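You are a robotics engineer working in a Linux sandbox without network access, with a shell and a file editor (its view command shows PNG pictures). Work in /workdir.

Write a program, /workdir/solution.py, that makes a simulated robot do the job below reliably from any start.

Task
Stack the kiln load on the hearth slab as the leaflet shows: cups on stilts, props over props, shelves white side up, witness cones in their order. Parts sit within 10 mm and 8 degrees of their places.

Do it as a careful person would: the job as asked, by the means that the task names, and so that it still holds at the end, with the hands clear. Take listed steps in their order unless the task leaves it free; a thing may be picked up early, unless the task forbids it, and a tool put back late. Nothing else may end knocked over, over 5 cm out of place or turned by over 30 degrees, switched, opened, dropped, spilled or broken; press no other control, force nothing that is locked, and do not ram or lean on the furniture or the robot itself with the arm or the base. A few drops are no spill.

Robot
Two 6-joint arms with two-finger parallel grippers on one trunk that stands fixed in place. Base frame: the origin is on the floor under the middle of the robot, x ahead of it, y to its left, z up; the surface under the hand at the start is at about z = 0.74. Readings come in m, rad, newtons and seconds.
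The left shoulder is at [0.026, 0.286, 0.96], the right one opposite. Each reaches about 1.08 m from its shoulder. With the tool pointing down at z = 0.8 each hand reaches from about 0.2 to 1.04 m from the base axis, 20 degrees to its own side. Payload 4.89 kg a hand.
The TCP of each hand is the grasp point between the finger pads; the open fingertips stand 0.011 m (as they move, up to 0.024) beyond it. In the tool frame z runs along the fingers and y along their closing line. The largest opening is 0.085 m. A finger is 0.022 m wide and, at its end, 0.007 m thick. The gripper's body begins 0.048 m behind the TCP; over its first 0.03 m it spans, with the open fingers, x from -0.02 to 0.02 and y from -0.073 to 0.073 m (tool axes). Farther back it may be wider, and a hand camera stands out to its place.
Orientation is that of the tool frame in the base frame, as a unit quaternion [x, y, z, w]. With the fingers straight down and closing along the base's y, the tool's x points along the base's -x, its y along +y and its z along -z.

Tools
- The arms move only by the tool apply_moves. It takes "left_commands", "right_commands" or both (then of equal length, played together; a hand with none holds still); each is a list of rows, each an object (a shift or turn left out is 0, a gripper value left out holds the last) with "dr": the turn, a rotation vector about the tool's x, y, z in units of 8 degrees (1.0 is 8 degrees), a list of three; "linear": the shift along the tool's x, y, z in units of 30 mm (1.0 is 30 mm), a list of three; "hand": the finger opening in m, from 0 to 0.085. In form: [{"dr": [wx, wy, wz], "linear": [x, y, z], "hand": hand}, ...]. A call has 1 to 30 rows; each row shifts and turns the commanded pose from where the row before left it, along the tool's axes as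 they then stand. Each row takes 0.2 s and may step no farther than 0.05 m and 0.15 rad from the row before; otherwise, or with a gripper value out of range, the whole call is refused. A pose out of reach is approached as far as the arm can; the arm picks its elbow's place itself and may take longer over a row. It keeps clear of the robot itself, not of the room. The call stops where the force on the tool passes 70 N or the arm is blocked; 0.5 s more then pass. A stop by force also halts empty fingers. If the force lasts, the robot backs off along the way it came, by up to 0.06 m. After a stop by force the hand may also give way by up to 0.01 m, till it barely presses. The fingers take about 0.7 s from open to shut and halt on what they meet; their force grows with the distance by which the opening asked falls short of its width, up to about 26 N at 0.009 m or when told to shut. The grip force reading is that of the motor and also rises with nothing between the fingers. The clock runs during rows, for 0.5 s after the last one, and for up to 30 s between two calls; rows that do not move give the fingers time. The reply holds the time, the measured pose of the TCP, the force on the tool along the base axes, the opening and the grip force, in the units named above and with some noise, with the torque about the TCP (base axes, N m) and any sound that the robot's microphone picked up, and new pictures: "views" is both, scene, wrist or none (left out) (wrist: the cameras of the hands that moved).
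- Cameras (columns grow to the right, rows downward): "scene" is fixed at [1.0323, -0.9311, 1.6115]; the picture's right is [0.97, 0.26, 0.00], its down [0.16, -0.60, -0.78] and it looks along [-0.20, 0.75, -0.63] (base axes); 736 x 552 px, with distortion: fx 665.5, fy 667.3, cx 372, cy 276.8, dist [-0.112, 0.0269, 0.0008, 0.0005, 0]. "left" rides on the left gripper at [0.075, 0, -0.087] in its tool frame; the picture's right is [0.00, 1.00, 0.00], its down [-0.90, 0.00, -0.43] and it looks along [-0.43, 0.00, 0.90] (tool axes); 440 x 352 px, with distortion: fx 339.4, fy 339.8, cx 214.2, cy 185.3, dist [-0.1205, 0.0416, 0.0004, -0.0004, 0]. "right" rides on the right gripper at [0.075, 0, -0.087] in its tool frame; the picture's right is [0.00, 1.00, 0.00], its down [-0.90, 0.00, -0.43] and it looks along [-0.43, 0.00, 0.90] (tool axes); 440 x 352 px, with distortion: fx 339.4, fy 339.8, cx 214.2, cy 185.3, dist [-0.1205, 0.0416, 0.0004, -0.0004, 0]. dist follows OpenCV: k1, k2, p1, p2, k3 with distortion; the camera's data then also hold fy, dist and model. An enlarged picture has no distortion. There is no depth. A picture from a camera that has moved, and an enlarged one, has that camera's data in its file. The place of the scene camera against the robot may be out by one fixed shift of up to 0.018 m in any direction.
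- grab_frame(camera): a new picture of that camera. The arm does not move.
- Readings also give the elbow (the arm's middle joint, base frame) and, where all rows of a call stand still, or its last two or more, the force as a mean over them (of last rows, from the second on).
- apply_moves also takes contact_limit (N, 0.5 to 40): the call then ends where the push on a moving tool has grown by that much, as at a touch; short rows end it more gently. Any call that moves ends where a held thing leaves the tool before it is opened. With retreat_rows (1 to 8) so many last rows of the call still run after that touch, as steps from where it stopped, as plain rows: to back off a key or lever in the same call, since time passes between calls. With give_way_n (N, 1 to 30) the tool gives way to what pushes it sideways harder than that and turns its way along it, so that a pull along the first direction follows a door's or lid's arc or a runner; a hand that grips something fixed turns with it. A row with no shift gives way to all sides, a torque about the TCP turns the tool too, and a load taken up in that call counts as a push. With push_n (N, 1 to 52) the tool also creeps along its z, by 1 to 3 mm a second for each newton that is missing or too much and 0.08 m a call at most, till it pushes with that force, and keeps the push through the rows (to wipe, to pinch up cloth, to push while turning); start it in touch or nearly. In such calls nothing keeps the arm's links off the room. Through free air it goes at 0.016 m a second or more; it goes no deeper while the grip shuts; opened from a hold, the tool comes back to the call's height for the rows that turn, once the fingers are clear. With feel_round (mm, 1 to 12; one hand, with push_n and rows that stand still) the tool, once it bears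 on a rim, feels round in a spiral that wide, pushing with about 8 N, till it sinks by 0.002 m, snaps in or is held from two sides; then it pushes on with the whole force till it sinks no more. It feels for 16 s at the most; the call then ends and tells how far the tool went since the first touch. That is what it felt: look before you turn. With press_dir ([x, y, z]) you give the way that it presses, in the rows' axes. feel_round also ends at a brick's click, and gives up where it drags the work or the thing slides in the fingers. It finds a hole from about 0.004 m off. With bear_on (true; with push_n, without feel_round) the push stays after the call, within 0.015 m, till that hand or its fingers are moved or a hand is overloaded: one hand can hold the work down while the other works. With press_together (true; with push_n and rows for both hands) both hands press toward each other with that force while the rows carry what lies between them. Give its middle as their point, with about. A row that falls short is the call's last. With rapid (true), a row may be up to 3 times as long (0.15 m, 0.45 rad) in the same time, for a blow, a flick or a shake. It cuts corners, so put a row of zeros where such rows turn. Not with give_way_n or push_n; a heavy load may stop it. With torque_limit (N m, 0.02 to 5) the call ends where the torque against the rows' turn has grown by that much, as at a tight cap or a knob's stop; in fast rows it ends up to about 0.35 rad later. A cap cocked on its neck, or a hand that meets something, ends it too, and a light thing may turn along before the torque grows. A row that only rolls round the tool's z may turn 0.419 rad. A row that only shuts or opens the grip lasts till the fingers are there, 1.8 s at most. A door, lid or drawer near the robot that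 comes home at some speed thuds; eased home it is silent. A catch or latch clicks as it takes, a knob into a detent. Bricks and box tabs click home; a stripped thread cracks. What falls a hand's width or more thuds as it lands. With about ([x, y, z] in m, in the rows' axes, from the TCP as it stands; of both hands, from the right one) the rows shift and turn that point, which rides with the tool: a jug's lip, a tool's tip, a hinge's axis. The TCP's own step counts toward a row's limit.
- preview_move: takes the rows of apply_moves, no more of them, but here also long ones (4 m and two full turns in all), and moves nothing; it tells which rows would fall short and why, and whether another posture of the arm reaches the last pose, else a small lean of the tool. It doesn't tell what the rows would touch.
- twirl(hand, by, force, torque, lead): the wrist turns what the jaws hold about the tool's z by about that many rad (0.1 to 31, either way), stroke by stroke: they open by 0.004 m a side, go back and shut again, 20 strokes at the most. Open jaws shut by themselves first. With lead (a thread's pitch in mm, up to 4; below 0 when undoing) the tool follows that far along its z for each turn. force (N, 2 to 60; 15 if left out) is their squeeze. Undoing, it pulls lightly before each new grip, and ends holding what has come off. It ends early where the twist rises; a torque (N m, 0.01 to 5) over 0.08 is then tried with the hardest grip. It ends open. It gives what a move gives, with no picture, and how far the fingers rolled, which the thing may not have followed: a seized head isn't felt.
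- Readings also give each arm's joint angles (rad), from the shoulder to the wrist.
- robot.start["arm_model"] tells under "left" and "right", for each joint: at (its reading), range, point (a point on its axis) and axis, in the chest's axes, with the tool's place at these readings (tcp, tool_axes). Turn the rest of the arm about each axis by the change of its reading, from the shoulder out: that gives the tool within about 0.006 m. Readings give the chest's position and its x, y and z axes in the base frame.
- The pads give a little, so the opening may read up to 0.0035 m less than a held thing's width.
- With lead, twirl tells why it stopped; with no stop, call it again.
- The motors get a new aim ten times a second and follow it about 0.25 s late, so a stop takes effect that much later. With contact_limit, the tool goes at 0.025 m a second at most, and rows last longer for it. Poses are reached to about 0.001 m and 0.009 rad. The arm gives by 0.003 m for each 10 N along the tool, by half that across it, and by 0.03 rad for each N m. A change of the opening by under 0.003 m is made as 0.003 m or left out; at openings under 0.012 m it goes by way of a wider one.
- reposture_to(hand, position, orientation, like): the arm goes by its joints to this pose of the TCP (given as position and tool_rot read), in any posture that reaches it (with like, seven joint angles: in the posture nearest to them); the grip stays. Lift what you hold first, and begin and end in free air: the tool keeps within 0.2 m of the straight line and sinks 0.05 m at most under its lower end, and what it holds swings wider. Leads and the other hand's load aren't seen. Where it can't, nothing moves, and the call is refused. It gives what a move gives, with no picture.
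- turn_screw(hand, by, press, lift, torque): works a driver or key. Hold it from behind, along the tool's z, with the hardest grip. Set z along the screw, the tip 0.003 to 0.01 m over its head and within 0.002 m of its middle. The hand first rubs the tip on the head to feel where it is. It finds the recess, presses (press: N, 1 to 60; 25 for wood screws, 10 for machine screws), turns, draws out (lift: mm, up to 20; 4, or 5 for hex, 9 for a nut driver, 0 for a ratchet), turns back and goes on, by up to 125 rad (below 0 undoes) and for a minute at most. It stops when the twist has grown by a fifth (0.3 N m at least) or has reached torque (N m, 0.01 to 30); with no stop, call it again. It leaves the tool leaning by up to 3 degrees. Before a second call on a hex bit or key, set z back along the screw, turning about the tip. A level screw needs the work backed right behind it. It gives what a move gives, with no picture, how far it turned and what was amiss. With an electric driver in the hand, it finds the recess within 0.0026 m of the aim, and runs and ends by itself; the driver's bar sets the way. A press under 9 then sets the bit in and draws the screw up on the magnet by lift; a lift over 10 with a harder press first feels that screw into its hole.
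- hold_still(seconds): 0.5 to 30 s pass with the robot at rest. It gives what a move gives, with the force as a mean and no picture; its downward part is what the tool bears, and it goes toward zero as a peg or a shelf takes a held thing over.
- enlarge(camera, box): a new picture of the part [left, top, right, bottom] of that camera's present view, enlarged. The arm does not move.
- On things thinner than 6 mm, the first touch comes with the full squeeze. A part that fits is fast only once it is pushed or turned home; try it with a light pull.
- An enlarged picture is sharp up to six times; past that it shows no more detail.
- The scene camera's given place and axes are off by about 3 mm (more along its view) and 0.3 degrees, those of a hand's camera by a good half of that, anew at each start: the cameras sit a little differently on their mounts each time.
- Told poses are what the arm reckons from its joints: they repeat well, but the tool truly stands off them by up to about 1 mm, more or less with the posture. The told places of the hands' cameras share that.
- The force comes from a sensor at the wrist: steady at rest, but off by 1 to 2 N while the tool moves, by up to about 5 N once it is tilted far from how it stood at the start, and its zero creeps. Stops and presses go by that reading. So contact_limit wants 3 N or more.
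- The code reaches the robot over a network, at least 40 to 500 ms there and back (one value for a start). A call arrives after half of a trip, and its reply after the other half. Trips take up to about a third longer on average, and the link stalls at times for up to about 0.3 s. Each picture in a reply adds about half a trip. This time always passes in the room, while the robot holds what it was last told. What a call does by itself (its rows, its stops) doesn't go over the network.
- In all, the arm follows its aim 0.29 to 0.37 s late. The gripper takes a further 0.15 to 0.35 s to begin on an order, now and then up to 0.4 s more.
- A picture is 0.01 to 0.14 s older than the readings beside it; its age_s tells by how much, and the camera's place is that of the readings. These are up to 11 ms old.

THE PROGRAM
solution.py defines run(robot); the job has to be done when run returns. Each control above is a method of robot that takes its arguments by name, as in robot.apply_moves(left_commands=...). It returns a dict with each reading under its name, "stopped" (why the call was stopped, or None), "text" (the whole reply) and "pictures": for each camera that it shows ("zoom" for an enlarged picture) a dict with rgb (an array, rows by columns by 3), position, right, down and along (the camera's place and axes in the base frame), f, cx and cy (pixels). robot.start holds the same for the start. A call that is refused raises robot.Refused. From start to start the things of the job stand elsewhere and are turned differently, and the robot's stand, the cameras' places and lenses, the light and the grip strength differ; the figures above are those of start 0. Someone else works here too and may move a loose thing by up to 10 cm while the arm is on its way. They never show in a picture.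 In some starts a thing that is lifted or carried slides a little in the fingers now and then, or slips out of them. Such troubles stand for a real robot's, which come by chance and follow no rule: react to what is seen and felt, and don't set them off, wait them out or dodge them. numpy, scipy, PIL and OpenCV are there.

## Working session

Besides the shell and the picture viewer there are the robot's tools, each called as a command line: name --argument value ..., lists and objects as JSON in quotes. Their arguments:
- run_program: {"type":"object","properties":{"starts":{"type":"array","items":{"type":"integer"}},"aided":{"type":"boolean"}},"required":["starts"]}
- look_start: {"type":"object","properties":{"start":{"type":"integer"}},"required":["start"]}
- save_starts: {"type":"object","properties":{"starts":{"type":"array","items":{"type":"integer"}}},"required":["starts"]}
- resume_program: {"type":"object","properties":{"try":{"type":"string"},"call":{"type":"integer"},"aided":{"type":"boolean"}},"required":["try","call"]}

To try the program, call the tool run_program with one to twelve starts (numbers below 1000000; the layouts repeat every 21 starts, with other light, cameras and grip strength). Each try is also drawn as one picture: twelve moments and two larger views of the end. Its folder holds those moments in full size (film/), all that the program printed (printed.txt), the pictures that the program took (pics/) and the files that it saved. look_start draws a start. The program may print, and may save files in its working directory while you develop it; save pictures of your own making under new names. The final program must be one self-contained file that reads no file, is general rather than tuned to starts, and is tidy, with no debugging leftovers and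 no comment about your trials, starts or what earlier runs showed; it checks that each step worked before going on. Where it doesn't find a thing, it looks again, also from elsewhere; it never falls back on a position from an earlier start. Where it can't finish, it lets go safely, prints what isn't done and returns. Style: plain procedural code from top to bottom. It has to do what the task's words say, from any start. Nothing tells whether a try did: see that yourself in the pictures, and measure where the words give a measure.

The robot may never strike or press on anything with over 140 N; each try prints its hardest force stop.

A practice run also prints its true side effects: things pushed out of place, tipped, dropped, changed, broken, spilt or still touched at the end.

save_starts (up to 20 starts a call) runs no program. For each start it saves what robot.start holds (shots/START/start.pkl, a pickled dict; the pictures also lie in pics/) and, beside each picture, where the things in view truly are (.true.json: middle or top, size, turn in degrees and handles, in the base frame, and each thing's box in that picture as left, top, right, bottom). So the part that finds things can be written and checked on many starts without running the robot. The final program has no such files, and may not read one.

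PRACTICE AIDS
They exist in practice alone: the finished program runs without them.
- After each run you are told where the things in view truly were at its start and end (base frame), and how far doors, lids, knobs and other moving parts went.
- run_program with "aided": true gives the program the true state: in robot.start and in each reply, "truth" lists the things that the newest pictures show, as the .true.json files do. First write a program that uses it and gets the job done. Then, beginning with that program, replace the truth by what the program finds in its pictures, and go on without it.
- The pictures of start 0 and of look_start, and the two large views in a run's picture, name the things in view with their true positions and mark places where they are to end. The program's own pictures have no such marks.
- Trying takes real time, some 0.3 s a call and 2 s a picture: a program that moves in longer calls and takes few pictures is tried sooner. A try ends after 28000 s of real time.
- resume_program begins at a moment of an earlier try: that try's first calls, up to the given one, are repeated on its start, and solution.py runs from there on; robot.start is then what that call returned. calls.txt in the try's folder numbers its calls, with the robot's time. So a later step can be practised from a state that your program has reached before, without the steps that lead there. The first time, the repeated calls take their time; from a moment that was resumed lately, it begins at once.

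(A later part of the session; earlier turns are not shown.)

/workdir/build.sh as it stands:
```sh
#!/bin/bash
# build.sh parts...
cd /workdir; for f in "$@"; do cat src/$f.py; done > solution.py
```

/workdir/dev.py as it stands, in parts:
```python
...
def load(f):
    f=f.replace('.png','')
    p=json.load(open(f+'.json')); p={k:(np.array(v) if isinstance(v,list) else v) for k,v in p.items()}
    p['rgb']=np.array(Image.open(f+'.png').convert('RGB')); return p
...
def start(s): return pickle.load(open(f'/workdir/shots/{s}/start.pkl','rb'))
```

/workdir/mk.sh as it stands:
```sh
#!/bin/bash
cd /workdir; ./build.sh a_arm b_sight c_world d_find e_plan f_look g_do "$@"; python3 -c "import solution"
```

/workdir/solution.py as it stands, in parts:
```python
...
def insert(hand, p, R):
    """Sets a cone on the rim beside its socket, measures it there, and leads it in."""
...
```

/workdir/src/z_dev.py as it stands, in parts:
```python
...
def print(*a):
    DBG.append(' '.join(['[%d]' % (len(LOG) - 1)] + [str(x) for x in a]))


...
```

run_program --starts '[187,188,189,190,191,192,193,194,195,212,233,230]'

```text
start 187: the program ran to its end; ended at 805 s after 288 calls; force stops 0; side effects: none; picture: runs/047_start187/film.png
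truly, at the start (base frame, m): hearth slab middle [0.812, 0.043, 0.755], turned -41.0 degrees; tall kiln prop middle [0.603, 0.268, 0.772], turned 61.0 degrees; short kiln prop middle [0.665, -0.173, 0.765], turned 110.0 degrees; tall kiln prop middle [0.619, 0.013, 0.772], turned 48.0 degrees; short kiln prop middle [0.679, 0.236, 0.765], turned 98.0 degrees; tall kiln prop middle [0.669, 0.114, 0.772], turned -153.0 degrees; short kiln prop middle [0.838, 0.375, 0.765], turned 94.0 degrees; kiln stilt middle [0.73, 0.157, 0.746], turned 52.0 degrees; chalky espresso cup middle [0.599, 0.154, 0.761], turned -16.0 degrees; kiln stilt middle [0.506, 0.058, 0.746], turned -30.0 degrees; chalky espresso cup middle [0.499, 0.196, 0.761], turned -106.0 degrees; kiln shelf middle [1.004, -0.131, 0.826], turned 135.0 degrees; kiln shelf middle [1.038, -0.165, 0.826], turned 135.0 degrees; cone holder middle [0.779, -0.207, 0.746], turned 108.0 degrees; witness cone middle [0.706, -0.1, 0.76], turned 143.0 degrees; witness cone middle [0.566, 0.011, 0.76], turned -136.0 degrees
truly, at the end (base frame, m): hearth slab middle [0.812, 0.043, 0.755], turned -41.0 degrees; tall kiln prop middle [0.817, -0.043, 0.802], turned 73.0 degrees; short kiln prop middle [0.727, 0.035, 0.869], turned 99.0 degrees; tall kiln prop middle [0.727, 0.037, 0.802], turned -174.0 degrees; short kiln prop middle [0.818, -0.042, 0.869], turned 125.0 degrees; kiln stilt middle [0.849, 0.019, 0.776], turned 80.0 degrees; chalky espresso cup middle [0.848, 0.019, 0.804], turned -110.0 degrees; kiln shelf middle [0.811, 0.042, 0.839], turned -131.0 degrees; kiln shelf middle [0.811, 0.042, 0.898], turned -130.0 degrees; cone holder middle [0.805, 0.032, 0.85], turned -41.0 degrees; witness cone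 middle [0.803, 0.032, 0.868], turned 79.0 degrees; witness cone middle [0.828, 0.016, 0.868], turned -42.0 degrees; terracotta salt dish middle [0.805, 0.035, 0.914], turned 43.0 degrees
The load is stacked.

start 188: the program ran to its end; ended at 853 s after 296 calls; force stops 0; side effects: none; picture: runs/047_start188/film.png
truly, at the start (base frame, m): hearth slab middle [0.804, 0.035, 0.755], turned -38.0 degrees; tall kiln prop middle [0.697, 0.235, 0.772], turned -61.0 degrees; short kiln prop middle [0.508, 0.185, 0.765], turned 135.0 degrees; tall kiln prop middle [0.745, 0.192, 0.772], turned 130.0 degrees; short kiln prop middle [0.658, -0.014, 0.765], turned 160.0 degrees; tall kiln prop middle [0.764, 0.389, 0.772], turned -29.0 degrees; short kiln prop middle [0.609, 0.347, 0.765], turned 75.0 degrees; kiln stilt middle [0.493, 0.087, 0.746], turned -2.0 degrees; chalky espresso cup middle [0.526, -0.009, 0.761], turned 94.0 degrees; kiln stilt middle [0.584, 0.075, 0.746], turned 73.0 degrees; chalky espresso cup middle [0.683, -0.119, 0.761], turned -87.0 degrees; kiln shelf middle [1.02, -0.111, 0.826], turned 135.0 degrees; kiln shelf middle [1.056, -0.143, 0.826], turned 135.0 degrees; cone holder middle [0.583, 0.225, 0.746], turned 75.0 degrees; witness cone middle [0.811, -0.239, 0.76], turned 51.0 degrees; witness cone middle [0.599, -0.102, 0.76], turned -4.0 degrees
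truly, at the end (base frame, m): hearth slab middle [0.804, 0.035, 0.755], turned -38.0 degrees; tall kiln prop middle [0.814, -0.049, 0.802], turned -50.0 degrees; short kiln prop middle [0.719, 0.024, 0.869], turned 132.0 degrees; tall kiln prop middle [0.721, 0.024, 0.802], turned 134.0 degrees; short kiln prop middle [0.815, -0.05, 0.869], turned 74.0 degrees; kiln stilt middle [0.844, 0.015, 0.776], turned 84.0 degrees; chalky espresso cup middle [0.844, 0.016, 0.804], turned -83.0 degrees; kiln shelf middle [0.804, 0.036, 0.839], turned -128.0 degrees; kiln shelf middle [0.804, 0.036, 0.898], turned -127.0 degrees; cone holder middle [0.797, 0.025, 0.85], turned -38.0 degrees; witness cone middle [0.798, 0.024, 0.868], turned -158.0 degrees; witness cone middle [0.816, 0.009, 0.868], turned 82.0 degrees; terracotta salt dish middle [0.799, 0.027, 0.914], turned 60.0 degrees
Trouble: the green cup is not where it was
Trouble: a move was stopped: stopped in row 6 (right hand): the held thing left the tool; the commanded pose is now the measured one
The load is stacked.

start 189: the program ran to its end; ended at 775 s after 274 calls; force stops 0; side effects: none; picture: runs/047_start189/film.png
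truly, at the start (base frame, m): hearth slab middle [0.806, 0.039, 0.755], turned -46.0 degrees; tall kiln prop middle [0.677, 0.266, 0.772], turned 133.0 degrees; short kiln prop middle [0.731, 0.203, 0.765], turned 157.0 degrees; tall kiln prop middle [0.745, 0.379, 0.772], turned 122.0 degrees; short kiln prop middle [0.671, 0.178, 0.765], turned 41.0 degrees; tall kiln prop middle [0.566, 0.27, 0.772], turned 167.0 degrees; short kiln prop middle [0.673, -0.029, 0.765], turned 67.0 degrees; kiln stilt middle [0.627, 0.126, 0.746], turned -160.0 degrees; chalky espresso cup middle [0.648, 0.346, 0.761], turned 104.0 degrees; kiln stilt middle [0.539, 0.092, 0.746], turned 114.0 degrees; chalky espresso cup middle [0.744, -0.095, 0.761], turned -66.0 degrees; kiln shelf middle [0.994, -0.11, 0.826], turned 135.0 degrees; kiln shelf middle [1.028, -0.144, 0.826], turned 135.0 degrees; cone holder middle [0.572, -0.092, 0.746], turned 107.0 degrees; witness cone middle [0.936, -0.315, 0.76], turned 172.0 degrees; witness cone middle [0.832, -0.219, 0.76], turned -96.0 degrees
truly, at the end (base frame, m): hearth slab middle [0.806, 0.039, 0.755], turned -46.0 degrees; tall kiln prop middle [0.721, 0.041, 0.802], turned 137.0 degrees; short kiln prop middle [0.804, -0.045, 0.869], turned 152.0 degrees; short kiln prop middle [0.721, 0.041, 0.869], turned 2.0 degrees; tall kiln prop middle [0.804, -0.045, 0.802], turned 148.0 degrees; kiln stilt middle [0.841, 0.013, 0.776], turned -165.0 degrees; chalky espresso cup middle [0.842, 0.014, 0.804], turned -62.0 degrees; kiln shelf middle [0.806, 0.038, 0.839], turned -136.0 degrees; kiln shelf middle [0.804, 0.039, 0.898], turned -136.0 degrees; cone holder middle [0.796, 0.032, 0.85], turned -46.0 degrees; witness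 cone middle [0.797, 0.03, 0.868], turned -166.0 degrees; witness cone middle [0.812, 0.013, 0.868], turned 74.0 degrees; terracotta salt dish middle [0.8, 0.03, 0.914], turned -54.0 degrees
Trouble: the second short prop is not where it was
The load is stacked.

start 190: the program ran to its end; ended at 1228 s after 488 calls; force stops 0; side effects: none; picture: runs/047_start190/film.png
truly, at the start (base frame, m): hearth slab middle [0.808, 0.07, 0.755], turned -44.0 degrees; tall kiln prop middle [0.558, -0.005, 0.772], turned -55.0 degrees; short kiln prop middle [0.755, 0.332, 0.765], turned -37.0 degrees; tall kiln prop middle [0.705, 0.229, 0.772], turned -94.0 degrees; short kiln prop middle [0.674, 0.111, 0.765], turned 48.0 degrees; tall kiln prop middle [0.554, 0.084, 0.772], turned 84.0 degrees; short kiln prop middle [0.475, 0.166, 0.765], turned -167.0 degrees; kiln stilt middle [0.525, 0.203, 0.746], turned 1.0 degrees; chalky espresso cup middle [0.581, -0.083, 0.761], turned -105.0 degrees; kiln stilt middle [0.655, 0.17, 0.746], turned -57.0 degrees; chalky espresso cup middle [0.674, 0.322, 0.761], turned -97.0 degrees; kiln shelf middle [1.001, -0.109, 0.826], turned 135.0 degrees; kiln shelf middle [1.036, -0.142, 0.826], turned 135.0 degrees; cone holder middle [0.753, -0.081, 0.746], turned -81.0 degrees; witness cone middle [0.742, -0.249, 0.76], turned -102.0 degrees; witness cone middle [0.872, -0.108, 0.76], turned -25.0 degrees
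truly, at the end (base frame, m): hearth slab middle [0.808, 0.07, 0.755], turned -44.0 degrees; short kiln prop middle [0.81, -0.016, 0.869], turned -34.0 degrees; tall kiln prop middle [0.723, 0.067, 0.802], turned -97.0 degrees; short kiln prop middle [0.722, 0.067, 0.869], turned 28.0 degrees; tall kiln prop middle [0.81, -0.016, 0.802], turned 119.0 degrees; kiln stilt middle [0.846, 0.044, 0.776], turned 75.0 degrees; chalky espresso cup middle [0.846, 0.042, 0.804], turned -94.0 degrees; kiln shelf middle [0.811, 0.066, 0.839], turned -128.0 degrees; kiln shelf middle [0.807, 0.07, 0.898], turned -134.0 degrees; cone holder middle [0.801, 0.06, 0.85], turned -44.0 degrees; witness cone middle [0.802, 0.058, 0.868], turned -163.0 degrees; witness cone middle [0.819, 0.042, 0.868], turned 77.0 degrees; terracotta salt dish middle [0.802, 0.062, 0.914], turned -43.0 degrees
Trouble: the second short prop did not come to rest where it should
Trouble: the second short prop did not come to rest where it should
Trouble: the second short prop did not come to rest where it should
Trouble: the right arm fell short
Trouble: the cone does not go into its socket
Trouble: the cone does not go into its socket
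Trouble: the pink cone does not stand where it was set down
The load is stacked.

start 191: the program ran to its end; ended at 908 s after 284 calls; force stops 0; side effects: none; picture: runs/047_start191/film.png
truly, at the start (base frame, m): hearth slab middle [0.806, 0.029, 0.755], turned -45.0 degrees; tall kiln prop middle [0.622, 0.166, 0.772], turned 143.0 degrees; short kiln prop middle [0.526, 0.031, 0.765], turned 160.0 degrees; tall kiln prop middle [0.569, 0.066, 0.772], turned 151.0 degrees; short kiln prop middle [0.586, 0.006, 0.765], turned 112.0 degrees; tall kiln prop middle [0.745, 0.164, 0.772], turned -58.0 degrees; short kiln prop middle [0.771, 0.432, 0.765], turned -98.0 degrees; kiln stilt middle [0.707, -0.125, 0.746], turned -7.0 degrees; chalky espresso cup middle [0.661, 0.08, 0.761], turned -150.0 degrees; kiln stilt middle [0.616, 0.251, 0.746], turned 117.0 degrees; chalky espresso cup middle [0.552, 0.193, 0.761], turned 72.0 degrees; kiln shelf middle [1.043, -0.117, 0.826], turned 135.0 degrees; kiln shelf middle [1.08, -0.147, 0.826], turned 135.0 degrees; cone holder middle [0.644, -0.044, 0.746], turned -138.0 degrees; witness cone middle [0.882, -0.083, 0.76], turned -79.0 degrees; witness cone middle [0.963, -0.279, 0.76], turned 108.0 degrees
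truly, at the end (base frame, m): hearth slab middle [0.806, 0.029, 0.755], turned -45.0 degrees; tall kiln prop middle [0.806, -0.057, 0.802], turned 148.0 degrees; short kiln prop middle [0.72, 0.028, 0.869], turned 100.0 degrees; tall kiln prop middle [0.721, 0.028, 0.802], turned -51.0 degrees; short kiln prop middle [0.807, -0.056, 0.869], turned -74.0 degrees; kiln stilt middle [0.841, 0.002, 0.776], turned 78.0 degrees; chalky espresso cup middle [0.84, 0.0, 0.804], turned 24.0 degrees; kiln shelf middle [0.806, 0.029, 0.839], turned -135.0 degrees; kiln shelf middle [0.805, 0.03, 0.898], turned -135.0 degrees; cone holder middle [0.794, 0.022, 0.85], turned -45.0 degrees; witness cone middle [0.796, 0.024, 0.868], turned -45.0 degrees; witness cone middle [0.815, 0.005, 0.868], turned -45.0 degrees; terracotta salt dish middle [0.799, 0.021, 0.914], turned -110.0 degrees
The load is stacked.

start 192: the program ran to its end; ended at 769 s after 273 calls; force stops 0; side effects: none; picture: runs/047_start192/film.png
truly, at the start (base frame, m): hearth slab middle [0.778, 0.062, 0.755], turned -50.0 degrees; tall kiln prop middle [0.771, -0.18, 0.772], turned -128.0 degrees; short kiln prop middle [0.738, 0.236, 0.765], turned -29.0 degrees; tall kiln prop middle [0.531, 0.185, 0.772], turned 127.0 degrees; short kiln prop middle [0.552, -0.038, 0.765], turned -147.0 degrees; tall kiln prop middle [0.662, 0.297, 0.772], turned -83.0 degrees; short kiln prop middle [0.632, 0.197, 0.765], turned -107.0 degrees; kiln stilt middle [0.747, 0.336, 0.746], turned 34.0 degrees; chalky espresso cup middle [0.572, 0.046, 0.761], turned 17.0 degrees; kiln stilt middle [0.45, 0.062, 0.746], turned 84.0 degrees; chalky espresso cup middle [0.567, 0.244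, 0.761], turned -97.0 degrees; kiln shelf middle [0.999, -0.14, 0.826], turned 0.0 degrees; kiln shelf middle [1.025, -0.181, 0.826], turned 0.0 degrees; cone holder middle [0.682, -0.103, 0.746], turned -120.0 degrees; witness cone middle [0.878, -0.069, 0.76], turned 161.0 degrees; witness cone middle [0.93, -0.039, 0.76], turned -172.0 degrees
truly, at the end (base frame, m): hearth slab middle [0.778, 0.062, 0.755], turned -50.0 degrees; tall kiln prop middle [0.771, -0.022, 0.802], turned -148.0 degrees; short kiln prop middle [0.771, -0.022, 0.869], turned -26.0 degrees; tall kiln prop middle [0.693, 0.069, 0.802], turned -81.0 degrees; short kiln prop middle [0.694, 0.069, 0.869], turned -109.0 degrees; kiln shelf middle [0.777, 0.061, 0.839], turned -140.0 degrees; kiln shelf middle [0.778, 0.062, 0.898], turned -140.0 degrees; cone holder middle [0.77, 0.055, 0.85], turned -50.0 degrees; witness cone middle [0.768, 0.056, 0.868], turned 70.0 degrees; witness cone middle [0.786, 0.036, 0.868], turned 70.0 degrees; terracotta salt dish middle [0.77, 0.058, 0.914], turned -115.0 degrees
Trouble: the green cup has moved
The load is stacked.

start 193: the program ran to its end; ended at 901 s after 296 calls; force stops 0; side effects: none; picture: runs/047_start193/film.png
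truly, at the start (base frame, m): hearth slab middle [0.802, 0.042, 0.755], turned -127.0 degrees; tall kiln prop middle [0.784, 0.44, 0.772], turned -132.0 degrees; short kiln prop middle [0.685, 0.115, 0.765], turned -20.0 degrees; tall kiln prop middle [0.797, 0.35, 0.772], turned -100.0 degrees; short kiln prop middle [0.625, 0.054, 0.765], turned 131.0 degrees; tall kiln prop middle [0.742, 0.273, 0.772], turned 28.0 degrees; short kiln prop middle [0.554, 0.161, 0.765], turned -14.0 degrees; kiln stilt middle [0.69, 0.19, 0.746], turned 35.0 degrees; chalky espresso cup middle [0.508, 0.213, 0.761], turned 102.0 degrees; kiln stilt middle [0.472, 0.046, 0.746], turned 81.0 degrees; chalky espresso cup middle [0.572, -0.004, 0.761], turned -160.0 degrees; kiln shelf middle [1.03, -0.139, 0.826], turned 0.0 degrees; kiln shelf middle [1.044, -0.185, 0.826], turned 0.0 degrees; cone holder middle [0.594, -0.1, 0.746], turned 22.0 degrees; witness cone middle [0.759, -0.154, 0.76], turned 62.0 degrees; witness cone middle [0.87, -0.105, 0.76], turned -146.0 degrees
truly, at the end (base frame, m): hearth slab middle [0.802, 0.042, 0.755], turned -127.0 degrees; tall kiln prop middle [0.717, 0.029, 0.802], turned -104.0 degrees; short kiln prop middle [0.789, 0.127, 0.869], turned 33.0 degrees; tall kiln prop middle [0.79, 0.126, 0.802], turned 46.0 degrees; short kiln prop middle [0.719, 0.03, 0.869], turned -18.0 degrees; kiln shelf middle [0.8, 0.042, 0.839], turned -127.0 degrees; kiln shelf middle [0.8, 0.041, 0.898], turned -127.0 degrees; cone holder middle [0.793, 0.053, 0.85], turned -129.0 degrees; witness cone middle [0.777, 0.034, 0.868], turned -9.0 degrees; terracotta salt dish middle [0.794, 0.05, 0.914], turned 119.0 degrees
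Trouble: a move was stopped: stopped in row 5 (left hand): the arm was blocked; the commanded pose is now the measured one
The load is stacked.

start 194: the program ran to its end; ended at 934 s after 307 calls; force stops 0; side effects: none; picture: runs/047_start194/film.png
truly, at the start (base frame, m): hearth slab middle [0.816, 0.065, 0.755], turned -43.0 degrees; tall kiln prop middle [0.503, 0.031, 0.772], turned -40.0 degrees; short kiln prop middle [0.592, 0.139, 0.765], turned -169.0 degrees; tall kiln prop middle [0.666, 0.313, 0.772], turned -6.0 degrees; short kiln prop middle [0.615, -0.106, 0.765], turned 133.0 degrees; tall kiln prop middle [0.752, 0.417, 0.772], turned 179.0 degrees; short kiln prop middle [0.581, -0.036, 0.765], turned -143.0 degrees; kiln stilt middle [0.658, 0.03, 0.746], turned 87.0 degrees; chalky espresso cup middle [0.578, 0.317, 0.761], turned 36.0 degrees; kiln stilt middle [0.679, 0.174, 0.746], turned 111.0 degrees; chalky espresso cup middle [0.553, 0.207, 0.761], turned -58.0 degrees; kiln shelf middle [0.992, -0.116, 0.826], turned 135.0 degrees; kiln shelf middle [1.027, -0.149, 0.826], turned 135.0 degrees; cone holder middle [0.725, -0.094, 0.746], turned -74.0 degrees; witness cone middle [0.821, -0.219, 0.76], turned -172.0 degrees; witness cone middle [1.033, -0.264, 0.76], turned -162.0 degrees
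truly, at the end (base frame, m): hearth slab middle [0.816, 0.065, 0.755], turned -43.0 degrees; tall kiln prop middle [0.821, -0.019, 0.802], turned -42.0 degrees; short kiln prop middle [0.82, -0.019, 0.869], turned -167.0 degrees; tall kiln prop middle [0.732, 0.061, 0.802], turned -6.0 degrees; short kiln prop middle [0.732, 0.061, 0.869], turned -146.0 degrees; kiln stilt middle [0.853, 0.041, 0.776], turned 79.0 degrees; chalky espresso cup middle [0.853, 0.041, 0.804], turned 23.0 degrees; kiln shelf middle [0.816, 0.065, 0.839], turned -132.0 degrees; kiln shelf middle [0.816, 0.064, 0.898], turned -133.0 degrees; cone holder middle [0.81, 0.056, 0.85], turned -42.0 degrees; witness cone middle [0.828, 0.039, 0.868], turned 80.0 degrees; terracotta salt dish middle [0.809, 0.056, 0.914], turned 125.0 degrees
The load is stacked.

start 195: the program ran to its end; ended at 867 s after 284 calls; force stops 0; side effects: none; picture: runs/047_start195/film.png
truly, at the start (base frame, m): hearth slab middle [0.78, 0.004, 0.755], turned -43.0 degrees; tall kiln prop middle [0.626, 0.163, 0.772], turned -13.0 degrees; short kiln prop middle [0.651, 0.114, 0.765], turned 136.0 degrees; tall kiln prop middle [0.686, 0.347, 0.772], turned -56.0 degrees; short kiln prop middle [0.516, -0.085, 0.765], turned 43.0 degrees; tall kiln prop middle [0.741, 0.142, 0.772], turned 57.0 degrees; short kiln prop middle [0.675, 0.219, 0.765], turned -75.0 degrees; kiln stilt middle [0.532, -0.004, 0.746], turned 175.0 degrees; chalky espresso cup middle [0.566, 0.108, 0.761], turned 38.0 degrees; kiln stilt middle [0.569, 0.253, 0.746], turned -167.0 degrees; chalky espresso cup middle [0.52, 0.178, 0.761], turned -71.0 degrees; kiln shelf middle [1.018, -0.108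, 0.826], turned 135.0 degrees; kiln shelf middle [1.047, -0.146, 0.826], turned 135.0 degrees; cone holder middle [0.771, -0.209, 0.746], turned -112.0 degrees; witness cone middle [0.891, -0.12, 0.76], turned -68.0 degrees; witness cone middle [1.079, -0.209, 0.76], turned 57.0 degrees
truly, at the end (base frame, m): hearth slab middle [0.78, 0.004, 0.755], turned -43.0 degrees; tall kiln prop middle [0.695, 0.001, 0.802], turned -21.0 degrees; short kiln prop middle [0.783, -0.08, 0.869], turned 135.0 degrees; short kiln prop middle [0.695, 0.001, 0.869], turned 43.0 degrees; tall kiln prop middle [0.784, -0.081, 0.802], turned 39.0 degrees; kiln stilt middle [0.817, -0.019, 0.776], turned 78.0 degrees; chalky espresso cup middle [0.754, 0.038, 0.804], turned 33.0 degrees; kiln stilt middle [0.753, 0.039, 0.776], turned -164.0 degrees; chalky espresso cup middle [0.816, -0.02, 0.804], turned -73.0 degrees; kiln shelf middle [0.78, 0.003, 0.839], turned -133.0 degrees; kiln shelf middle [0.78, 0.003, 0.898], turned -133.0 degrees; cone holder middle [0.773, -0.005, 0.85], turned -44.0 degrees; witness cone middle [0.794, -0.022, 0.868], turned -43.0 degrees; terracotta salt dish middle [0.773, -0.004, 0.914], turned -40.0 degrees
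The load is stacked.

start 212: the program ran to its end; ended at 829 s after 281 calls; force stops 0; side effects: none; picture: runs/047_start212/film.png
truly, at the start (base frame, m): hearth slab middle [0.806, 0.029, 0.755], turned -45.0 degrees; tall kiln prop middle [0.622, 0.166, 0.772], turned 143.0 degrees; short kiln prop middle [0.526, 0.031, 0.765], turned 160.0 degrees; tall kiln prop middle [0.569, 0.066, 0.772], turned 151.0 degrees; short kiln prop middle [0.586, 0.006, 0.765], turned 112.0 degrees; tall kiln prop middle [0.745, 0.164, 0.772], turned -58.0 degrees; short kiln prop middle [0.771, 0.432, 0.765], turned -98.0 degrees; kiln stilt middle [0.707, -0.125, 0.746], turned -7.0 degrees; chalky espresso cup middle [0.661, 0.08, 0.761], turned -150.0 degrees; kiln stilt middle [0.616, 0.251, 0.746], turned 117.0 degrees; chalky espresso cup middle [0.552, 0.193, 0.761], turned 72.0 degrees; kiln shelf middle [1.043, -0.117, 0.826], turned 135.0 degrees; kiln shelf middle [1.08, -0.147, 0.826], turned 135.0 degrees; cone holder middle [0.644, -0.044, 0.746], turned -138.0 degrees; witness cone middle [0.882, -0.083, 0.76], turned -79.0 degrees; witness cone middle [0.963, -0.279, 0.76], turned 108.0 degrees
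truly, at the end (base frame, m): hearth slab middle [0.806, 0.029, 0.755], turned -45.0 degrees; tall kiln prop middle [0.721, 0.028, 0.802], turned 147.0 degrees; short kiln prop middle [0.721, 0.03, 0.869], turned 112.0 degrees; tall kiln prop middle [0.806, -0.055, 0.802], turned -18.0 degrees; short kiln prop middle [0.806, -0.056, 0.869], turned -88.0 degrees; kiln stilt middle [0.842, 0.003, 0.776], turned -46.0 degrees; chalky espresso cup middle [0.842, 0.002, 0.804], turned 42.0 degrees; kiln shelf middle [0.807, 0.027, 0.839], turned -135.0 degrees; kiln shelf middle [0.806, 0.029, 0.898], turned -135.0 degrees; cone holder middle [0.796, 0.022, 0.85], turned -47.0 degrees; witness cone middle [0.797, 0.02, 0.868], turned -168.0 degrees; witness cone middle [0.816, 0.004, 0.868], turned -46.0 degrees; terracotta salt dish middle [0.799, 0.022, 0.914], turned -110.0 degrees
The load is stacked.

start 233: the program ran to its end; ended at 869 s after 298 calls; force stops 0; side effects: none; picture: runs/047_start233/film.png
truly, at the start (base frame, m): hearth slab middle [0.806, 0.028, 0.755], turned -45.0 degrees; tall kiln prop middle [0.622, 0.166, 0.772], turned 143.0 degrees; short kiln prop middle [0.526, 0.031, 0.765], turned 160.0 degrees; tall kiln prop middle [0.569, 0.065, 0.772], turned 151.0 degrees; short kiln prop middle [0.586, 0.006, 0.765], turned 112.0 degrees; tall kiln prop middle [0.745, 0.164, 0.772], turned -58.0 degrees; kiln stilt middle [0.707, -0.126, 0.746], turned -7.0 degrees; chalky espresso cup middle [0.661, 0.079, 0.761], turned -151.0 degrees; kiln stilt middle [0.616, 0.251, 0.746], turned 117.0 degrees; chalky espresso cup middle [0.552, 0.193, 0.761], turned 72.0 degrees; kiln shelf middle [1.043, -0.117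, 0.826], turned 135.0 degrees; kiln shelf middle [1.08, -0.147, 0.826], turned 135.0 degrees; cone holder middle [0.644, -0.044, 0.746], turned -138.0 degrees; witness cone middle [0.882, -0.083, 0.76], turned -79.0 degrees; witness cone middle [0.962, -0.28, 0.76], turned 108.0 degrees; witness cone middle [0.768, -0.152, 0.76], turned 14.0 degrees
truly, at the end (base frame, m): hearth slab middle [0.806, 0.028, 0.755], turned -45.0 degrees; tall kiln prop middle [0.806, -0.057, 0.802], turned 137.0 degrees; tall kiln prop middle [0.847, 0.07, 0.802], turned -51.0 degrees; short kiln prop middle [0.721, 0.028, 0.869], turned 110.0 degrees; tall kiln prop middle [0.72, 0.027, 0.802], turned -59.0 degrees; short kiln prop middle [0.805, -0.056, 0.869], turned -87.0 degrees; kiln stilt middle [0.841, 0.003, 0.776], turned 76.0 degrees; chalky espresso cup middle [0.841, 0.003, 0.804], turned 96.0 degrees; kiln shelf middle [0.805, 0.029, 0.839], turned -135.0 degrees; kiln shelf middle [0.805, 0.029, 0.898], turned -135.0 degrees; cone holder middle [0.794, 0.021, 0.85], turned -45.0 degrees; witness cone middle [0.796, 0.023, 0.868], turned -44.0 degrees; witness cone middle [0.814, 0.001, 0.868], turned -166.0 degrees; terracotta salt dish middle [0.797, 0.02, 0.914], turned -103.0 degrees
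Trouble: the fingers missed the second stilt
Trouble: the second stilt is not where it was
The load is stacked.

start 230: the program ran to its end; ended at 765 s after 282 calls; force stops 0; side effects: none; picture: runs/047_start230/film.png
truly, at the start (base frame, m): hearth slab middle [0.804, 0.035, 0.755], turned -38.0 degrees; tall kiln prop middle [0.697, 0.235, 0.772], turned -61.0 degrees; short kiln prop middle [0.508, 0.185, 0.765], turned 135.0 degrees; tall kiln prop middle [0.745, 0.192, 0.772], turned 130.0 degrees; short kiln prop middle [0.658, -0.014, 0.765], turned 160.0 degrees; tall kiln prop middle [0.764, 0.389, 0.772], turned -29.0 degrees; short kiln prop middle [0.609, 0.347, 0.765], turned 75.0 degrees; kiln stilt middle [0.493, 0.087, 0.746], turned -2.0 degrees; chalky espresso cup middle [0.526, -0.009, 0.761], turned 94.0 degrees; kiln stilt middle [0.584, 0.075, 0.746], turned 73.0 degrees; chalky espresso cup middle [0.683, -0.119, 0.761], turned -87.0 degrees; kiln shelf middle [1.02, -0.111, 0.826], turned 135.0 degrees; kiln shelf middle [1.056, -0.143, 0.826], turned 135.0 degrees; cone holder middle [0.583, 0.225, 0.746], turned 75.0 degrees; witness cone middle [0.811, -0.239, 0.76], turned 51.0 degrees; witness cone middle [0.599, -0.102, 0.76], turned -4.0 degrees
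truly, at the end (base frame, m): hearth slab middle [0.804, 0.035, 0.755], turned -38.0 degrees; tall kiln prop middle [0.72, 0.024, 0.802], turned -60.0 degrees; short kiln prop middle [0.814, -0.049, 0.869], turned 132.0 degrees; tall kiln prop middle [0.814, -0.05, 0.802], turned 140.0 degrees; short kiln prop middle [0.72, 0.024, 0.869], turned 158.0 degrees; kiln stilt middle [0.774, 0.066, 0.776], turned 84.0 degrees; chalky espresso cup middle [0.775, 0.066, 0.804], turned 90.0 degrees; kiln shelf middle [0.802, 0.036, 0.839], turned -128.0 degrees; kiln shelf middle [0.803, 0.035, 0.898], turned -128.0 degrees; cone holder middle [0.798, 0.026, 0.85], turned -38.0 degrees; witness cone middle [0.798, 0.024, 0.868], turned -159.0 degrees; witness cone middle [0.817, 0.01, 0.868], turned 82.0 degrees; terracotta salt dish middle [0.799, 0.026, 0.914], turned 61.0 degrees
The load is stacked.
```

```bash
cd /workdir && cp solution.py tmp/final_v1.py && head -5 runs/047_start193/calls.txt; grep -n -i "stop\|block" runs/047_start193/calls.txt runs/047_start190/calls.txt | head; ./mk.sh z_dev; grep -n "^DROP" solution.py
```

```text
1 1.6 s apply_moves
2 6.1 s apply_moves
3 8.5 s apply_moves
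4 10.9 s apply_moves
5 13.3 s apply_moves
2054:DROP, DROP_SHARE, DROPPED, LUCK = (), 0.5, [], np.random.default_rng()
```

run_program --starts '[190,193]' --aided true

```text
start 190: the program ran to its end; ended at 748 s after 272 calls; force stops 0; side effects: none; picture: runs/048_start190/film.png
truly, at the start (base frame, m): hearth slab middle [0.808, 0.07, 0.755], turned -44.0 degrees; tall kiln prop middle [0.558, -0.005, 0.772], turned -55.0 degrees; short kiln prop middle [0.755, 0.332, 0.765], turned -37.0 degrees; tall kiln prop middle [0.705, 0.229, 0.772], turned -94.0 degrees; short kiln prop middle [0.674, 0.111, 0.765], turned 48.0 degrees; tall kiln prop middle [0.554, 0.084, 0.772], turned 84.0 degrees; short kiln prop middle [0.475, 0.166, 0.765], turned -167.0 degrees; kiln stilt middle [0.525, 0.203, 0.746], turned 1.0 degrees; chalky espresso cup middle [0.581, -0.083, 0.761], turned -105.0 degrees; kiln stilt middle [0.655, 0.17, 0.746], turned -57.0 degrees; chalky espresso cup middle [0.674, 0.322, 0.761], turned -97.0 degrees; kiln shelf middle [1.001, -0.109, 0.826], turned 135.0 degrees; kiln shelf middle [1.036, -0.142, 0.826], turned 135.0 degrees; cone holder middle [0.753, -0.081, 0.746], turned -81.0 degrees; witness cone middle [0.742, -0.249, 0.76], turned -102.0 degrees; witness cone middle [0.872, -0.108, 0.76], turned -25.0 degrees
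truly, at the end (base frame, m): hearth slab middle [0.808, 0.07, 0.755], turned -44.0 degrees; short kiln prop middle [0.81, -0.017, 0.869], turned -40.0 degrees; tall kiln prop middle [0.724, 0.067, 0.802], turned -91.0 degrees; short kiln prop middle [0.724, 0.067, 0.869], turned 49.0 degrees; tall kiln prop middle [0.811, -0.016, 0.802], turned 86.0 degrees; kiln stilt middle [0.846, 0.043, 0.776], turned 79.0 degrees; chalky espresso cup middle [0.846, 0.042, 0.804], turned -94.0 degrees; kiln shelf middle [0.806, 0.07, 0.839], turned -134.0 degrees; kiln shelf middle [0.806, 0.07, 0.898], turned -133.0 degrees; cone holder middle [0.803, 0.059, 0.85], turned -44.0 degrees; witness cone middle [0.804, 0.058, 0.868], turned -164.0 degrees; witness cone middle [0.824, 0.042, 0.868], turned -44.0 degrees; terracotta salt dish middle [0.802, 0.061, 0.914], turned -45.0 degrees
[271] The load is stacked.

start 193: the program ran to its end; ended at 879 s after 295 calls; force stops 0; side effects: none; picture: runs/048_start193/film.png
truly, at the start (base frame, m): hearth slab middle [0.802, 0.042, 0.755], turned -127.0 degrees; tall kiln prop middle [0.784, 0.44, 0.772], turned -132.0 degrees; short kiln prop middle [0.685, 0.115, 0.765], turned -20.0 degrees; tall kiln prop middle [0.797, 0.35, 0.772], turned -100.0 degrees; short kiln prop middle [0.625, 0.054, 0.765], turned 131.0 degrees; tall kiln prop middle [0.742, 0.273, 0.772], turned 28.0 degrees; short kiln prop middle [0.554, 0.161, 0.765], turned -14.0 degrees; kiln stilt middle [0.69, 0.19, 0.746], turned 35.0 degrees; chalky espresso cup middle [0.508, 0.213, 0.761], turned 102.0 degrees; kiln stilt middle [0.472, 0.046, 0.746], turned 81.0 degrees; chalky espresso cup middle [0.572, -0.004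, 0.761], turned -160.0 degrees; kiln shelf middle [1.03, -0.139, 0.826], turned 0.0 degrees; kiln shelf middle [1.044, -0.185, 0.826], turned 0.0 degrees; cone holder middle [0.594, -0.1, 0.746], turned 22.0 degrees; witness cone middle [0.759, -0.154, 0.76], turned 62.0 degrees; witness cone middle [0.87, -0.105, 0.76], turned -146.0 degrees
truly, at the end (base frame, m): hearth slab middle [0.802, 0.042, 0.755], turned -127.0 degrees; tall kiln prop middle [0.717, 0.031, 0.802], turned -134.0 degrees; short kiln prop middle [0.789, 0.127, 0.869], turned 31.0 degrees; tall kiln prop middle [0.788, 0.127, 0.802], turned -2.0 degrees; short kiln prop middle [0.717, 0.031, 0.869], turned -17.0 degrees; kiln shelf middle [0.801, 0.042, 0.839], turned -127.0 degrees; kiln shelf middle [0.8, 0.042, 0.898], turned -127.0 degrees; cone holder middle [0.792, 0.054, 0.85], turned -128.0 degrees; witness cone middle [0.773, 0.031, 0.868], turned 112.0 degrees; terracotta salt dish middle [0.791, 0.05, 0.914], turned 101.0 degrees
[1] Trouble: a move was stopped: stopped in row 5 (left hand): the arm was blocked; the commanded pose is now 
[294] The load is stacked.
```

```bash
cd /workdir && python3 - <<'E'
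import pickle,numpy as np
np.set_printoptions(precision=3,suppress=True,linewidth=200)
L=pickle.load(open('runs/048_start193/log.pkl','rb'))
for n in range(0,4):
    r=L[n]
    print(n,r['t'],r['left_position'],r['left_joint angles'],r['left_elbow'],r['left_force'],r['right_position'],r['right_joint angles'],r.get('stopped'))
print(L[1]['text'])
E
python3 - <<'E'
import cv2,glob,numpy as np
F=sorted(glob.glob('/workdir/runs/048_start193/pics/000_*.png')); print(F)
E
```

```text
0 0.0 [0.6293, 0.2256, 1.0549] [0.105, 0.243, 0.0, 1.522, 1.766, 1.571, 0.103] [0.1609, 0.402, 1.373] [0.0, 0.0, 0.0] [0.6618, -0.3195, 1.0087] [-0.056, 0.288, 0.0, 1.585, 1.874, 1.571, -0.058] None
1 1.6 [0.5727, 0.218, 1.096] [0.131, 0.105, 0.0, 1.583, 1.691, 1.573, 0.129] [0.1029, 0.4071, 1.383] [0.7, 0.3, -0.7] [0.6617, -0.3191, 1.0089] [-0.056, 0.288, 0.0, 1.585, 1.874, 1.571, -0.058] stopped in row 5 (left hand): the arm was blocked; the commanded pose is now the measured one
2 6.1 [0.1316, 0.2582, 1.1598] [0.3, -0.902, 0.0, 2.0, 1.101, 1.573, 0.298] [-0.261, 0.5121, 1.2241] [0.0, 0.1, 0.0] [0.6618, -0.3193, 1.0087] [-0.056, 0.288, 0.0, 1.585, 1.874, 1.571, -0.058] None
3 8.5 [0.1318, 0.2582, 1.1598] [0.3, -0.901, 0.0, 2.0, 1.101, 1.573, 0.298] [-0.2598, 0.5119, 1.224] [0.5, -0.2, 0.0] [0.7887, -0.3675, 1.0922] [-0.129, 0.51, 0.0, 1.072, 1.651, 1.52, -0.653] None
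t: 1.6
left_position: [0.5727, 0.218, 1.096]
left_tool_rot: [0.001, 1.0, 0.001, 0.003]
left_force: [0.7, 0.3, -0.7]
left_ft_torque: [-0.05, 0.08, 0.0]
left_opening: 0.0853
left_grip_force: 0.0
left_joint angles: [0.131, 0.105, 0.0, 1.583, 1.691, 1.573, 0.129]
left_elbow: [0.1029, 0.4071, 1.383]
right_position: [0.6617, -0.3191, 1.0089]
right_tool_rot: [-0.001, 1.0, 0.0, 0.0]
right_force: [0.2, -0.4, -0.5]
right_ft_torque: [0.09, 0.02, -0.01]
right_opening: 0.0853
right_grip_force: 0.0
right_joint angles: [-0.056, 0.288, 0.0, 1.585, 1.874, 1.571, -0.058]
right_elbow: [0.181, -0.4198, 1.367]
left joints allow a turn about the tool's z of: [3.142, -2.793]
the left forearm leant on something, up to 28 N
chest position: [0.0001, 0.0, 0.9599]
chest axes: [[1.0, 0.0, -0.0001], [0.0, 1.0, -0.0001], [0.0001, 0.0001, 1.0]]
stops so far: 1
stopped in row 5 (left hand): the arm was blocked; the commanded pose is now the measured one
['/workdir/runs/048_start193/pics/000_left.png', '/workdir/runs/048_start193/pics/000_right.png', '/workdir/runs/048_start193/pics/000_scene.png']
```

View /workdir/runs/048_start193/pics/000_scene.png

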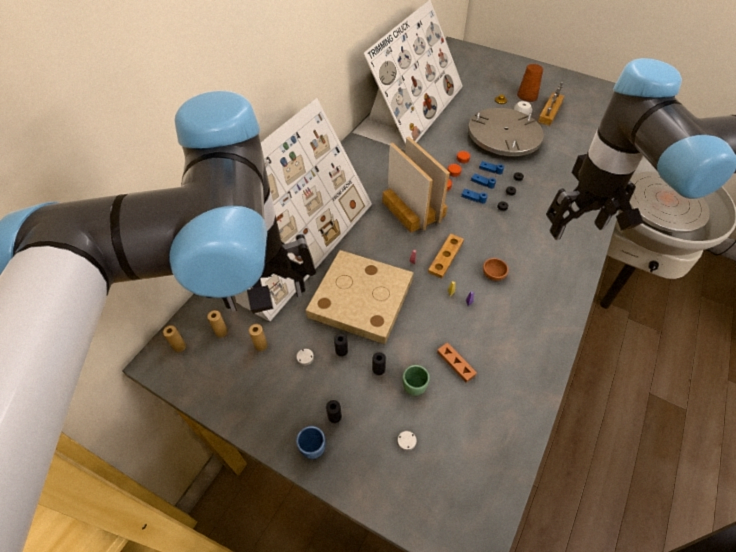

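```bash
cd /workdir && python3 - <<'E'
import pickle,numpy as np,glob,os
np.set_printoptions(precision=3,suppress=True,linewidth=200)
ends={}
for d in sorted(glob.glob('runs/0[2-4]*')):
    f=d+'/log.pkl'
    if not os.path.exists(f): continue
    try: L=pickle.load(open(f,'rb'))
    except Exception as e: continue
    for n,r in enumerate(L):
        for l in r.get('text','').split('\n'):
            if 'leant' in l or 'blocked' in l: print(d[5:],n,l[:80],r.get('left_joint angles') if 'left' in l else '')
    te=L[-1].get('state',{}).get('table end')
    s=int(d.split('start')[-1].split('_')[0])
    if te and te!=0.2 and L[0]['t']==0: ends.setdefault(s%21,[]).append(round(te*1000))
print(ends)
E
python3 - <<'E'
import pickle,glob,numpy as np,sys
sys.path.insert(0,'/workdir')
import solution as S
np.set_printoptions(precision=3,suppress=True,linewidth=200)
Q=[]
for f in sorted(glob.glob('/workdir/shots/*/start.pkl')):
    r=pickle.load(open(f,'rb')); Q.append(np.r_[int(f.split('/')[-2]),np.delete(r['left_joint angles'],2),r['left_position'],r['right_position']])
Q=np.array(Q); print(len(Q)); print(Q.min(0)[1:]); print(Q.max(0)[1:]); np.save('/workdir/tmp/startq.npy',Q)
E
```

```text
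048_start193 1 the left forearm leant on something, up to 28 N [0.131, 0.105, 0.0, 1.583, 1.691, 1.573, 0.129]
048_start193 1 stopped in row 5 (left hand): the arm was blocked; the commanded pose is now the [0.131, 0.105, 0.0, 1.583, 1.691, 1.573, 0.129]
{0: [139, 143, 139, 139], 2: [142, 139, 142, 138, 139], 4: [142, 140, 139, 139, 139, 138], 5: [139, 140, 141, 139, 138], 6: [141, 139, 139, 139, 139], 16: [141, 142, 138], 18: [189, 191, 190, 190], 19: [140, 139, 139], 3: [140, 139, 137], 7: [142, 140, 141, 139, 139], 8: [139, 141, 141, 139], 9: [140, 139], 10: [142, 139, 139], 11: [139, 141, 139], 12: [142, 140], 13: [139, 138], 14: [142, 139, 139], 15: [139, 142], 20: [141, 138, 139], 1: [140, 140, 140], 17: [140]}
107
[ 0.077 -0.318  1.407  1.682  1.569  0.077  0.402  0.128  0.987  0.504 -0.393  0.986]
[ 0.302  0.422  2.133  1.972  1.573  0.304  0.693  0.253  1.093  0.714 -0.144  1.094]
```

```bash
cd /workdir && python3 - <<'E'
import glob,json,numpy as np
np.set_printoptions(precision=3,suppress=True,linewidth=200)
F=sorted(glob.glob('runs/047_start190/pics/*.png'),key=lambda f:int(f.split('/')[-1].split('_')[0]))
print(len(F))
for f in F[100:175]:
    j=json.load(open(f[:-4]+'.json'))
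    print(f.split('/')[-1][:-4],np.array(j['position']),np.array(j['along']).round(2),end=' | ' if F.index(f)%2==0 else '\n')
E
sed -n 215,260p runs/047_start190/calls.txt | awk '{printf "%s:%s ",$1,$2}'
```

```text
220
245_right [0.597 0.176 0.899] [ 0.46 -0.39 -0.79] | 249_right [0.647 0.119 0.987] [ 0.51 -0.34 -0.79]
253_right [0.648 0.117 0.988] [ 0.5  -0.34 -0.8 ] | 256_right [0.648 0.118 0.988] [ 0.5  -0.34 -0.8 ]
259_right [0.318 0.019 0.882] [ 0.53 -0.31 -0.79] | 264_right [0.294 0.029 0.927] [ 0.62 -0.35 -0.7 ]
265_right [ 0.334 -0.074  0.937] [ 0.33  0.27 -0.9 ] | 266_right [ 0.333 -0.074  0.916] [ 0.33  0.27 -0.9 ]
271_right [0.664 0.022 1.003] [ 0.35  0.25 -0.9 ] | 276_right [0.664 0.02  1.056] [ 0.34  0.27 -0.9 ]
277_right [0.599 0.267 0.838] [ 0.88  0.35 -0.33] | 278_right [0.612 0.273 0.825] [ 0.88  0.35 -0.33]
283_right [ 0.704 -0.071  0.922] [ 0.84  0.42 -0.33] | 288_right [ 0.664 -0.089  0.934] [ 0.84  0.42 -0.34]
289_right [ 0.671 -0.07   1.137] [ 0.41  0.41 -0.81] | 290_right [0.642 0.166 1.138] [ 0.5  -0.29 -0.82]
291_right [ 0.875 -0.171  1.098] [-0.18  0.69 -0.7 ] | 292_right [0.819 0.046 1.055] [-0.18  0.15 -0.97]
294_zoom [0.819 0.046 1.055] [-0.18  0.15 -0.97] | 295_right [0.822 0.046 1.035] [-0.18  0.14 -0.97]
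299_right [0.823 0.042 1.038] [-0.17  0.16 -0.97] | 300_right [0.823 0.043 1.028] [-0.17  0.16 -0.97]
301_zoom [0.823 0.043 1.028] [-0.17  0.16 -0.97] | 305_right [ 0.386 -0.119  0.911] [ 0.12  0.2  -0.97]
310_right [ 0.393 -0.108  0.937] [ 0.12  0.2  -0.97] | 311_zoom [ 0.393 -0.108  0.937] [ 0.12  0.2  -0.97]
312_right [0.863 0.014 1.055] [-0.19  0.14 -0.97] | 314_zoom [0.863 0.014 1.055] [-0.19  0.14 -0.97]
315_right [0.863 0.012 1.035] [-0.18  0.14 -0.97] | 319_right [ 0.948 -0.372  0.914] [-0.18  0.14 -0.97]
324_right [ 0.939 -0.364  0.937] [-0.18  0.15 -0.97] | 325_zoom [ 0.939 -0.364  0.937] [-0.18  0.15 -0.97]
327_left [0.746 0.104 1.029] [ 0.34 -0.27 -0.9 ] | 328_zoom [0.745 0.104 1.03 ] [ 0.34 -0.27 -0.9 ]
329_left [0.701 0.141 0.988] [ 0.59 -0.48 -0.65] | 331_zoom [0.701 0.141 0.988] [ 0.59 -0.48 -0.65]
332_left [0.711 0.132 0.969] [ 0.6  -0.47 -0.65] | 336_left [0.723 0.133 0.957] [ 0.55 -0.52 -0.65]
341_left [0.705 0.152 0.98 ] [ 0.55 -0.53 -0.65] | 342_zoom [0.705 0.152 0.98 ] [ 0.55 -0.53 -0.65]
344_right [ 0.451 -0.07   0.941] [-0.24  0.   -0.97] | 345_zoom [ 0.451 -0.07   0.941] [-0.24  0.   -0.97]
346_right [ 0.455 -0.071  0.922] [-0.23  0.01 -0.97] | 351_right [0.822 0.045 1.041] [-0.17  0.16 -0.97]
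352_right [0.821 0.045 1.022] [-0.17  0.16 -0.97] | 353_zoom [0.821 0.045 1.022] [-0.17  0.16 -0.97]
357_zoom [0.822 0.043 0.99 ] [-0.17  0.16 -0.97] | 361_right [0.811 0.056 1.045] [-0.18  0.15 -0.97]
362_zoom [0.811 0.056 1.045] [-0.18  0.15 -0.97] | 363_zoom [0.811 0.056 1.045] [-0.18  0.15 -0.97]
365_left [0.846 0.009 1.041] [-0.29  0.32 -0.9 ] | 366_zoom [0.846 0.009 1.042] [-0.29  0.32 -0.9 ]
367_left [0.854 0.018 1.022] [-0.33  0.27 -0.9 ] | 373_left [0.747 0.116 1.035] [ 0.31 -0.3  -0.9 ]
374_left [0.747 0.116 1.013] [ 0.31 -0.3  -0.9 ] | 375_zoom [0.747 0.116 1.013] [ 0.31 -0.3  -0.9 ]
379_zoom [0.742 0.116 0.981] [ 0.32 -0.29 -0.9 ] | 383_left [0.747 0.113 1.014] [ 0.3  -0.29 -0.91]
384_zoom [0.748 0.113 1.014] [ 0.3  -0.29 -0.91] | 388_zoom [0.746 0.114 0.982] [ 0.3  -0.29 -0.91]
393_left [0.749 0.112 1.015] [ 0.3  -0.29 -0.91] | 394_zoom [0.749 0.112 1.015] [ 0.3  -0.29 -0.91]
398_zoom [0.746 0.114 0.983] [ 0.3  -0.29 -0.91] | 403_left [0.748 0.108 1.035] [ 0.31 -0.27 -0.91]
404_left [0.747 0.109 1.015] [ 0.31 -0.27 -0.91] | 405_zoom [0.747 0.109 1.015] [ 0.31 -0.27 -0.91]
409_zoom [0.745 0.112 0.983] [ 0.32 -0.27 -0.91] | 413_left [0.748 0.109 1.015] [ 0.32 -0.26 -0.91]
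414_zoom [0.748 0.108 1.015] [ 0.32 -0.26 -0.91] | 418_zoom [0.747 0.112 0.983] [ 0.33 -0.25 -0.91]
422_left [0.752 0.113 1.014] [ 0.32 -0.26 -0.91] | 424_zoom [0.752 0.112 1.015] [ 0.32 -0.26 -0.91]
428_zoom [0.75  0.115 0.982] [ 0.33 -0.25 -0.91] | 433_left [ 0.44  -0.224  0.899] [ 0.41  0.   -0.91]
438_left [ 0.439 -0.226  0.926] [ 0.42  0.   -0.91] | 215:563.2 216:564.4 217:565.6 218:567.7 219:568.9 220:573.4 221:575.8 222:577.9 223:579.1 224:581.3 225:583.5 226:587.2 227:589.1 228:592.0 229:594.3 230:595.7 231:600.6 232:603.2 233:605.3 234:607.8 235:609.9 236:611.9 237:615.6 238:617.2 239:620.3 240:622.6 241:624.4 242:631.3 243:632.4 244:634.5 245:636.8 246:639.2 247:641.3 248:644.1 249:647.4 250:652.4 251:661.9 252:662.1 253:664.7 254:667.6 255:669.7 256:671.9 257:673.1 258:674.4 259:674.6 260:676.5 
```

```bash
cd /workdir && python3 - <<'E'
import glob,cv2,numpy as np
F=sorted(glob.glob('runs/047_start190/pics/*.png'),key=lambda f:int(f.split('/')[-1].split('_')[0]))
G=F[97:107]+[F[114],F[115]]
ims=[]
for f in G:
    im=cv2.resize(cv2.imread(f),(330,264),interpolation=cv2.INTER_AREA); cv2.putText(im,f.split('/')[-1][:-4],(4,18),0,0.6,(0,0,255),2); ims.append(im)
cv2.imwrite('tmp/m.png',np.vstack([np.hstack(ims[i:i+4]) for i in range(0,12,4)]))
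E
```

```text
(no output)
```

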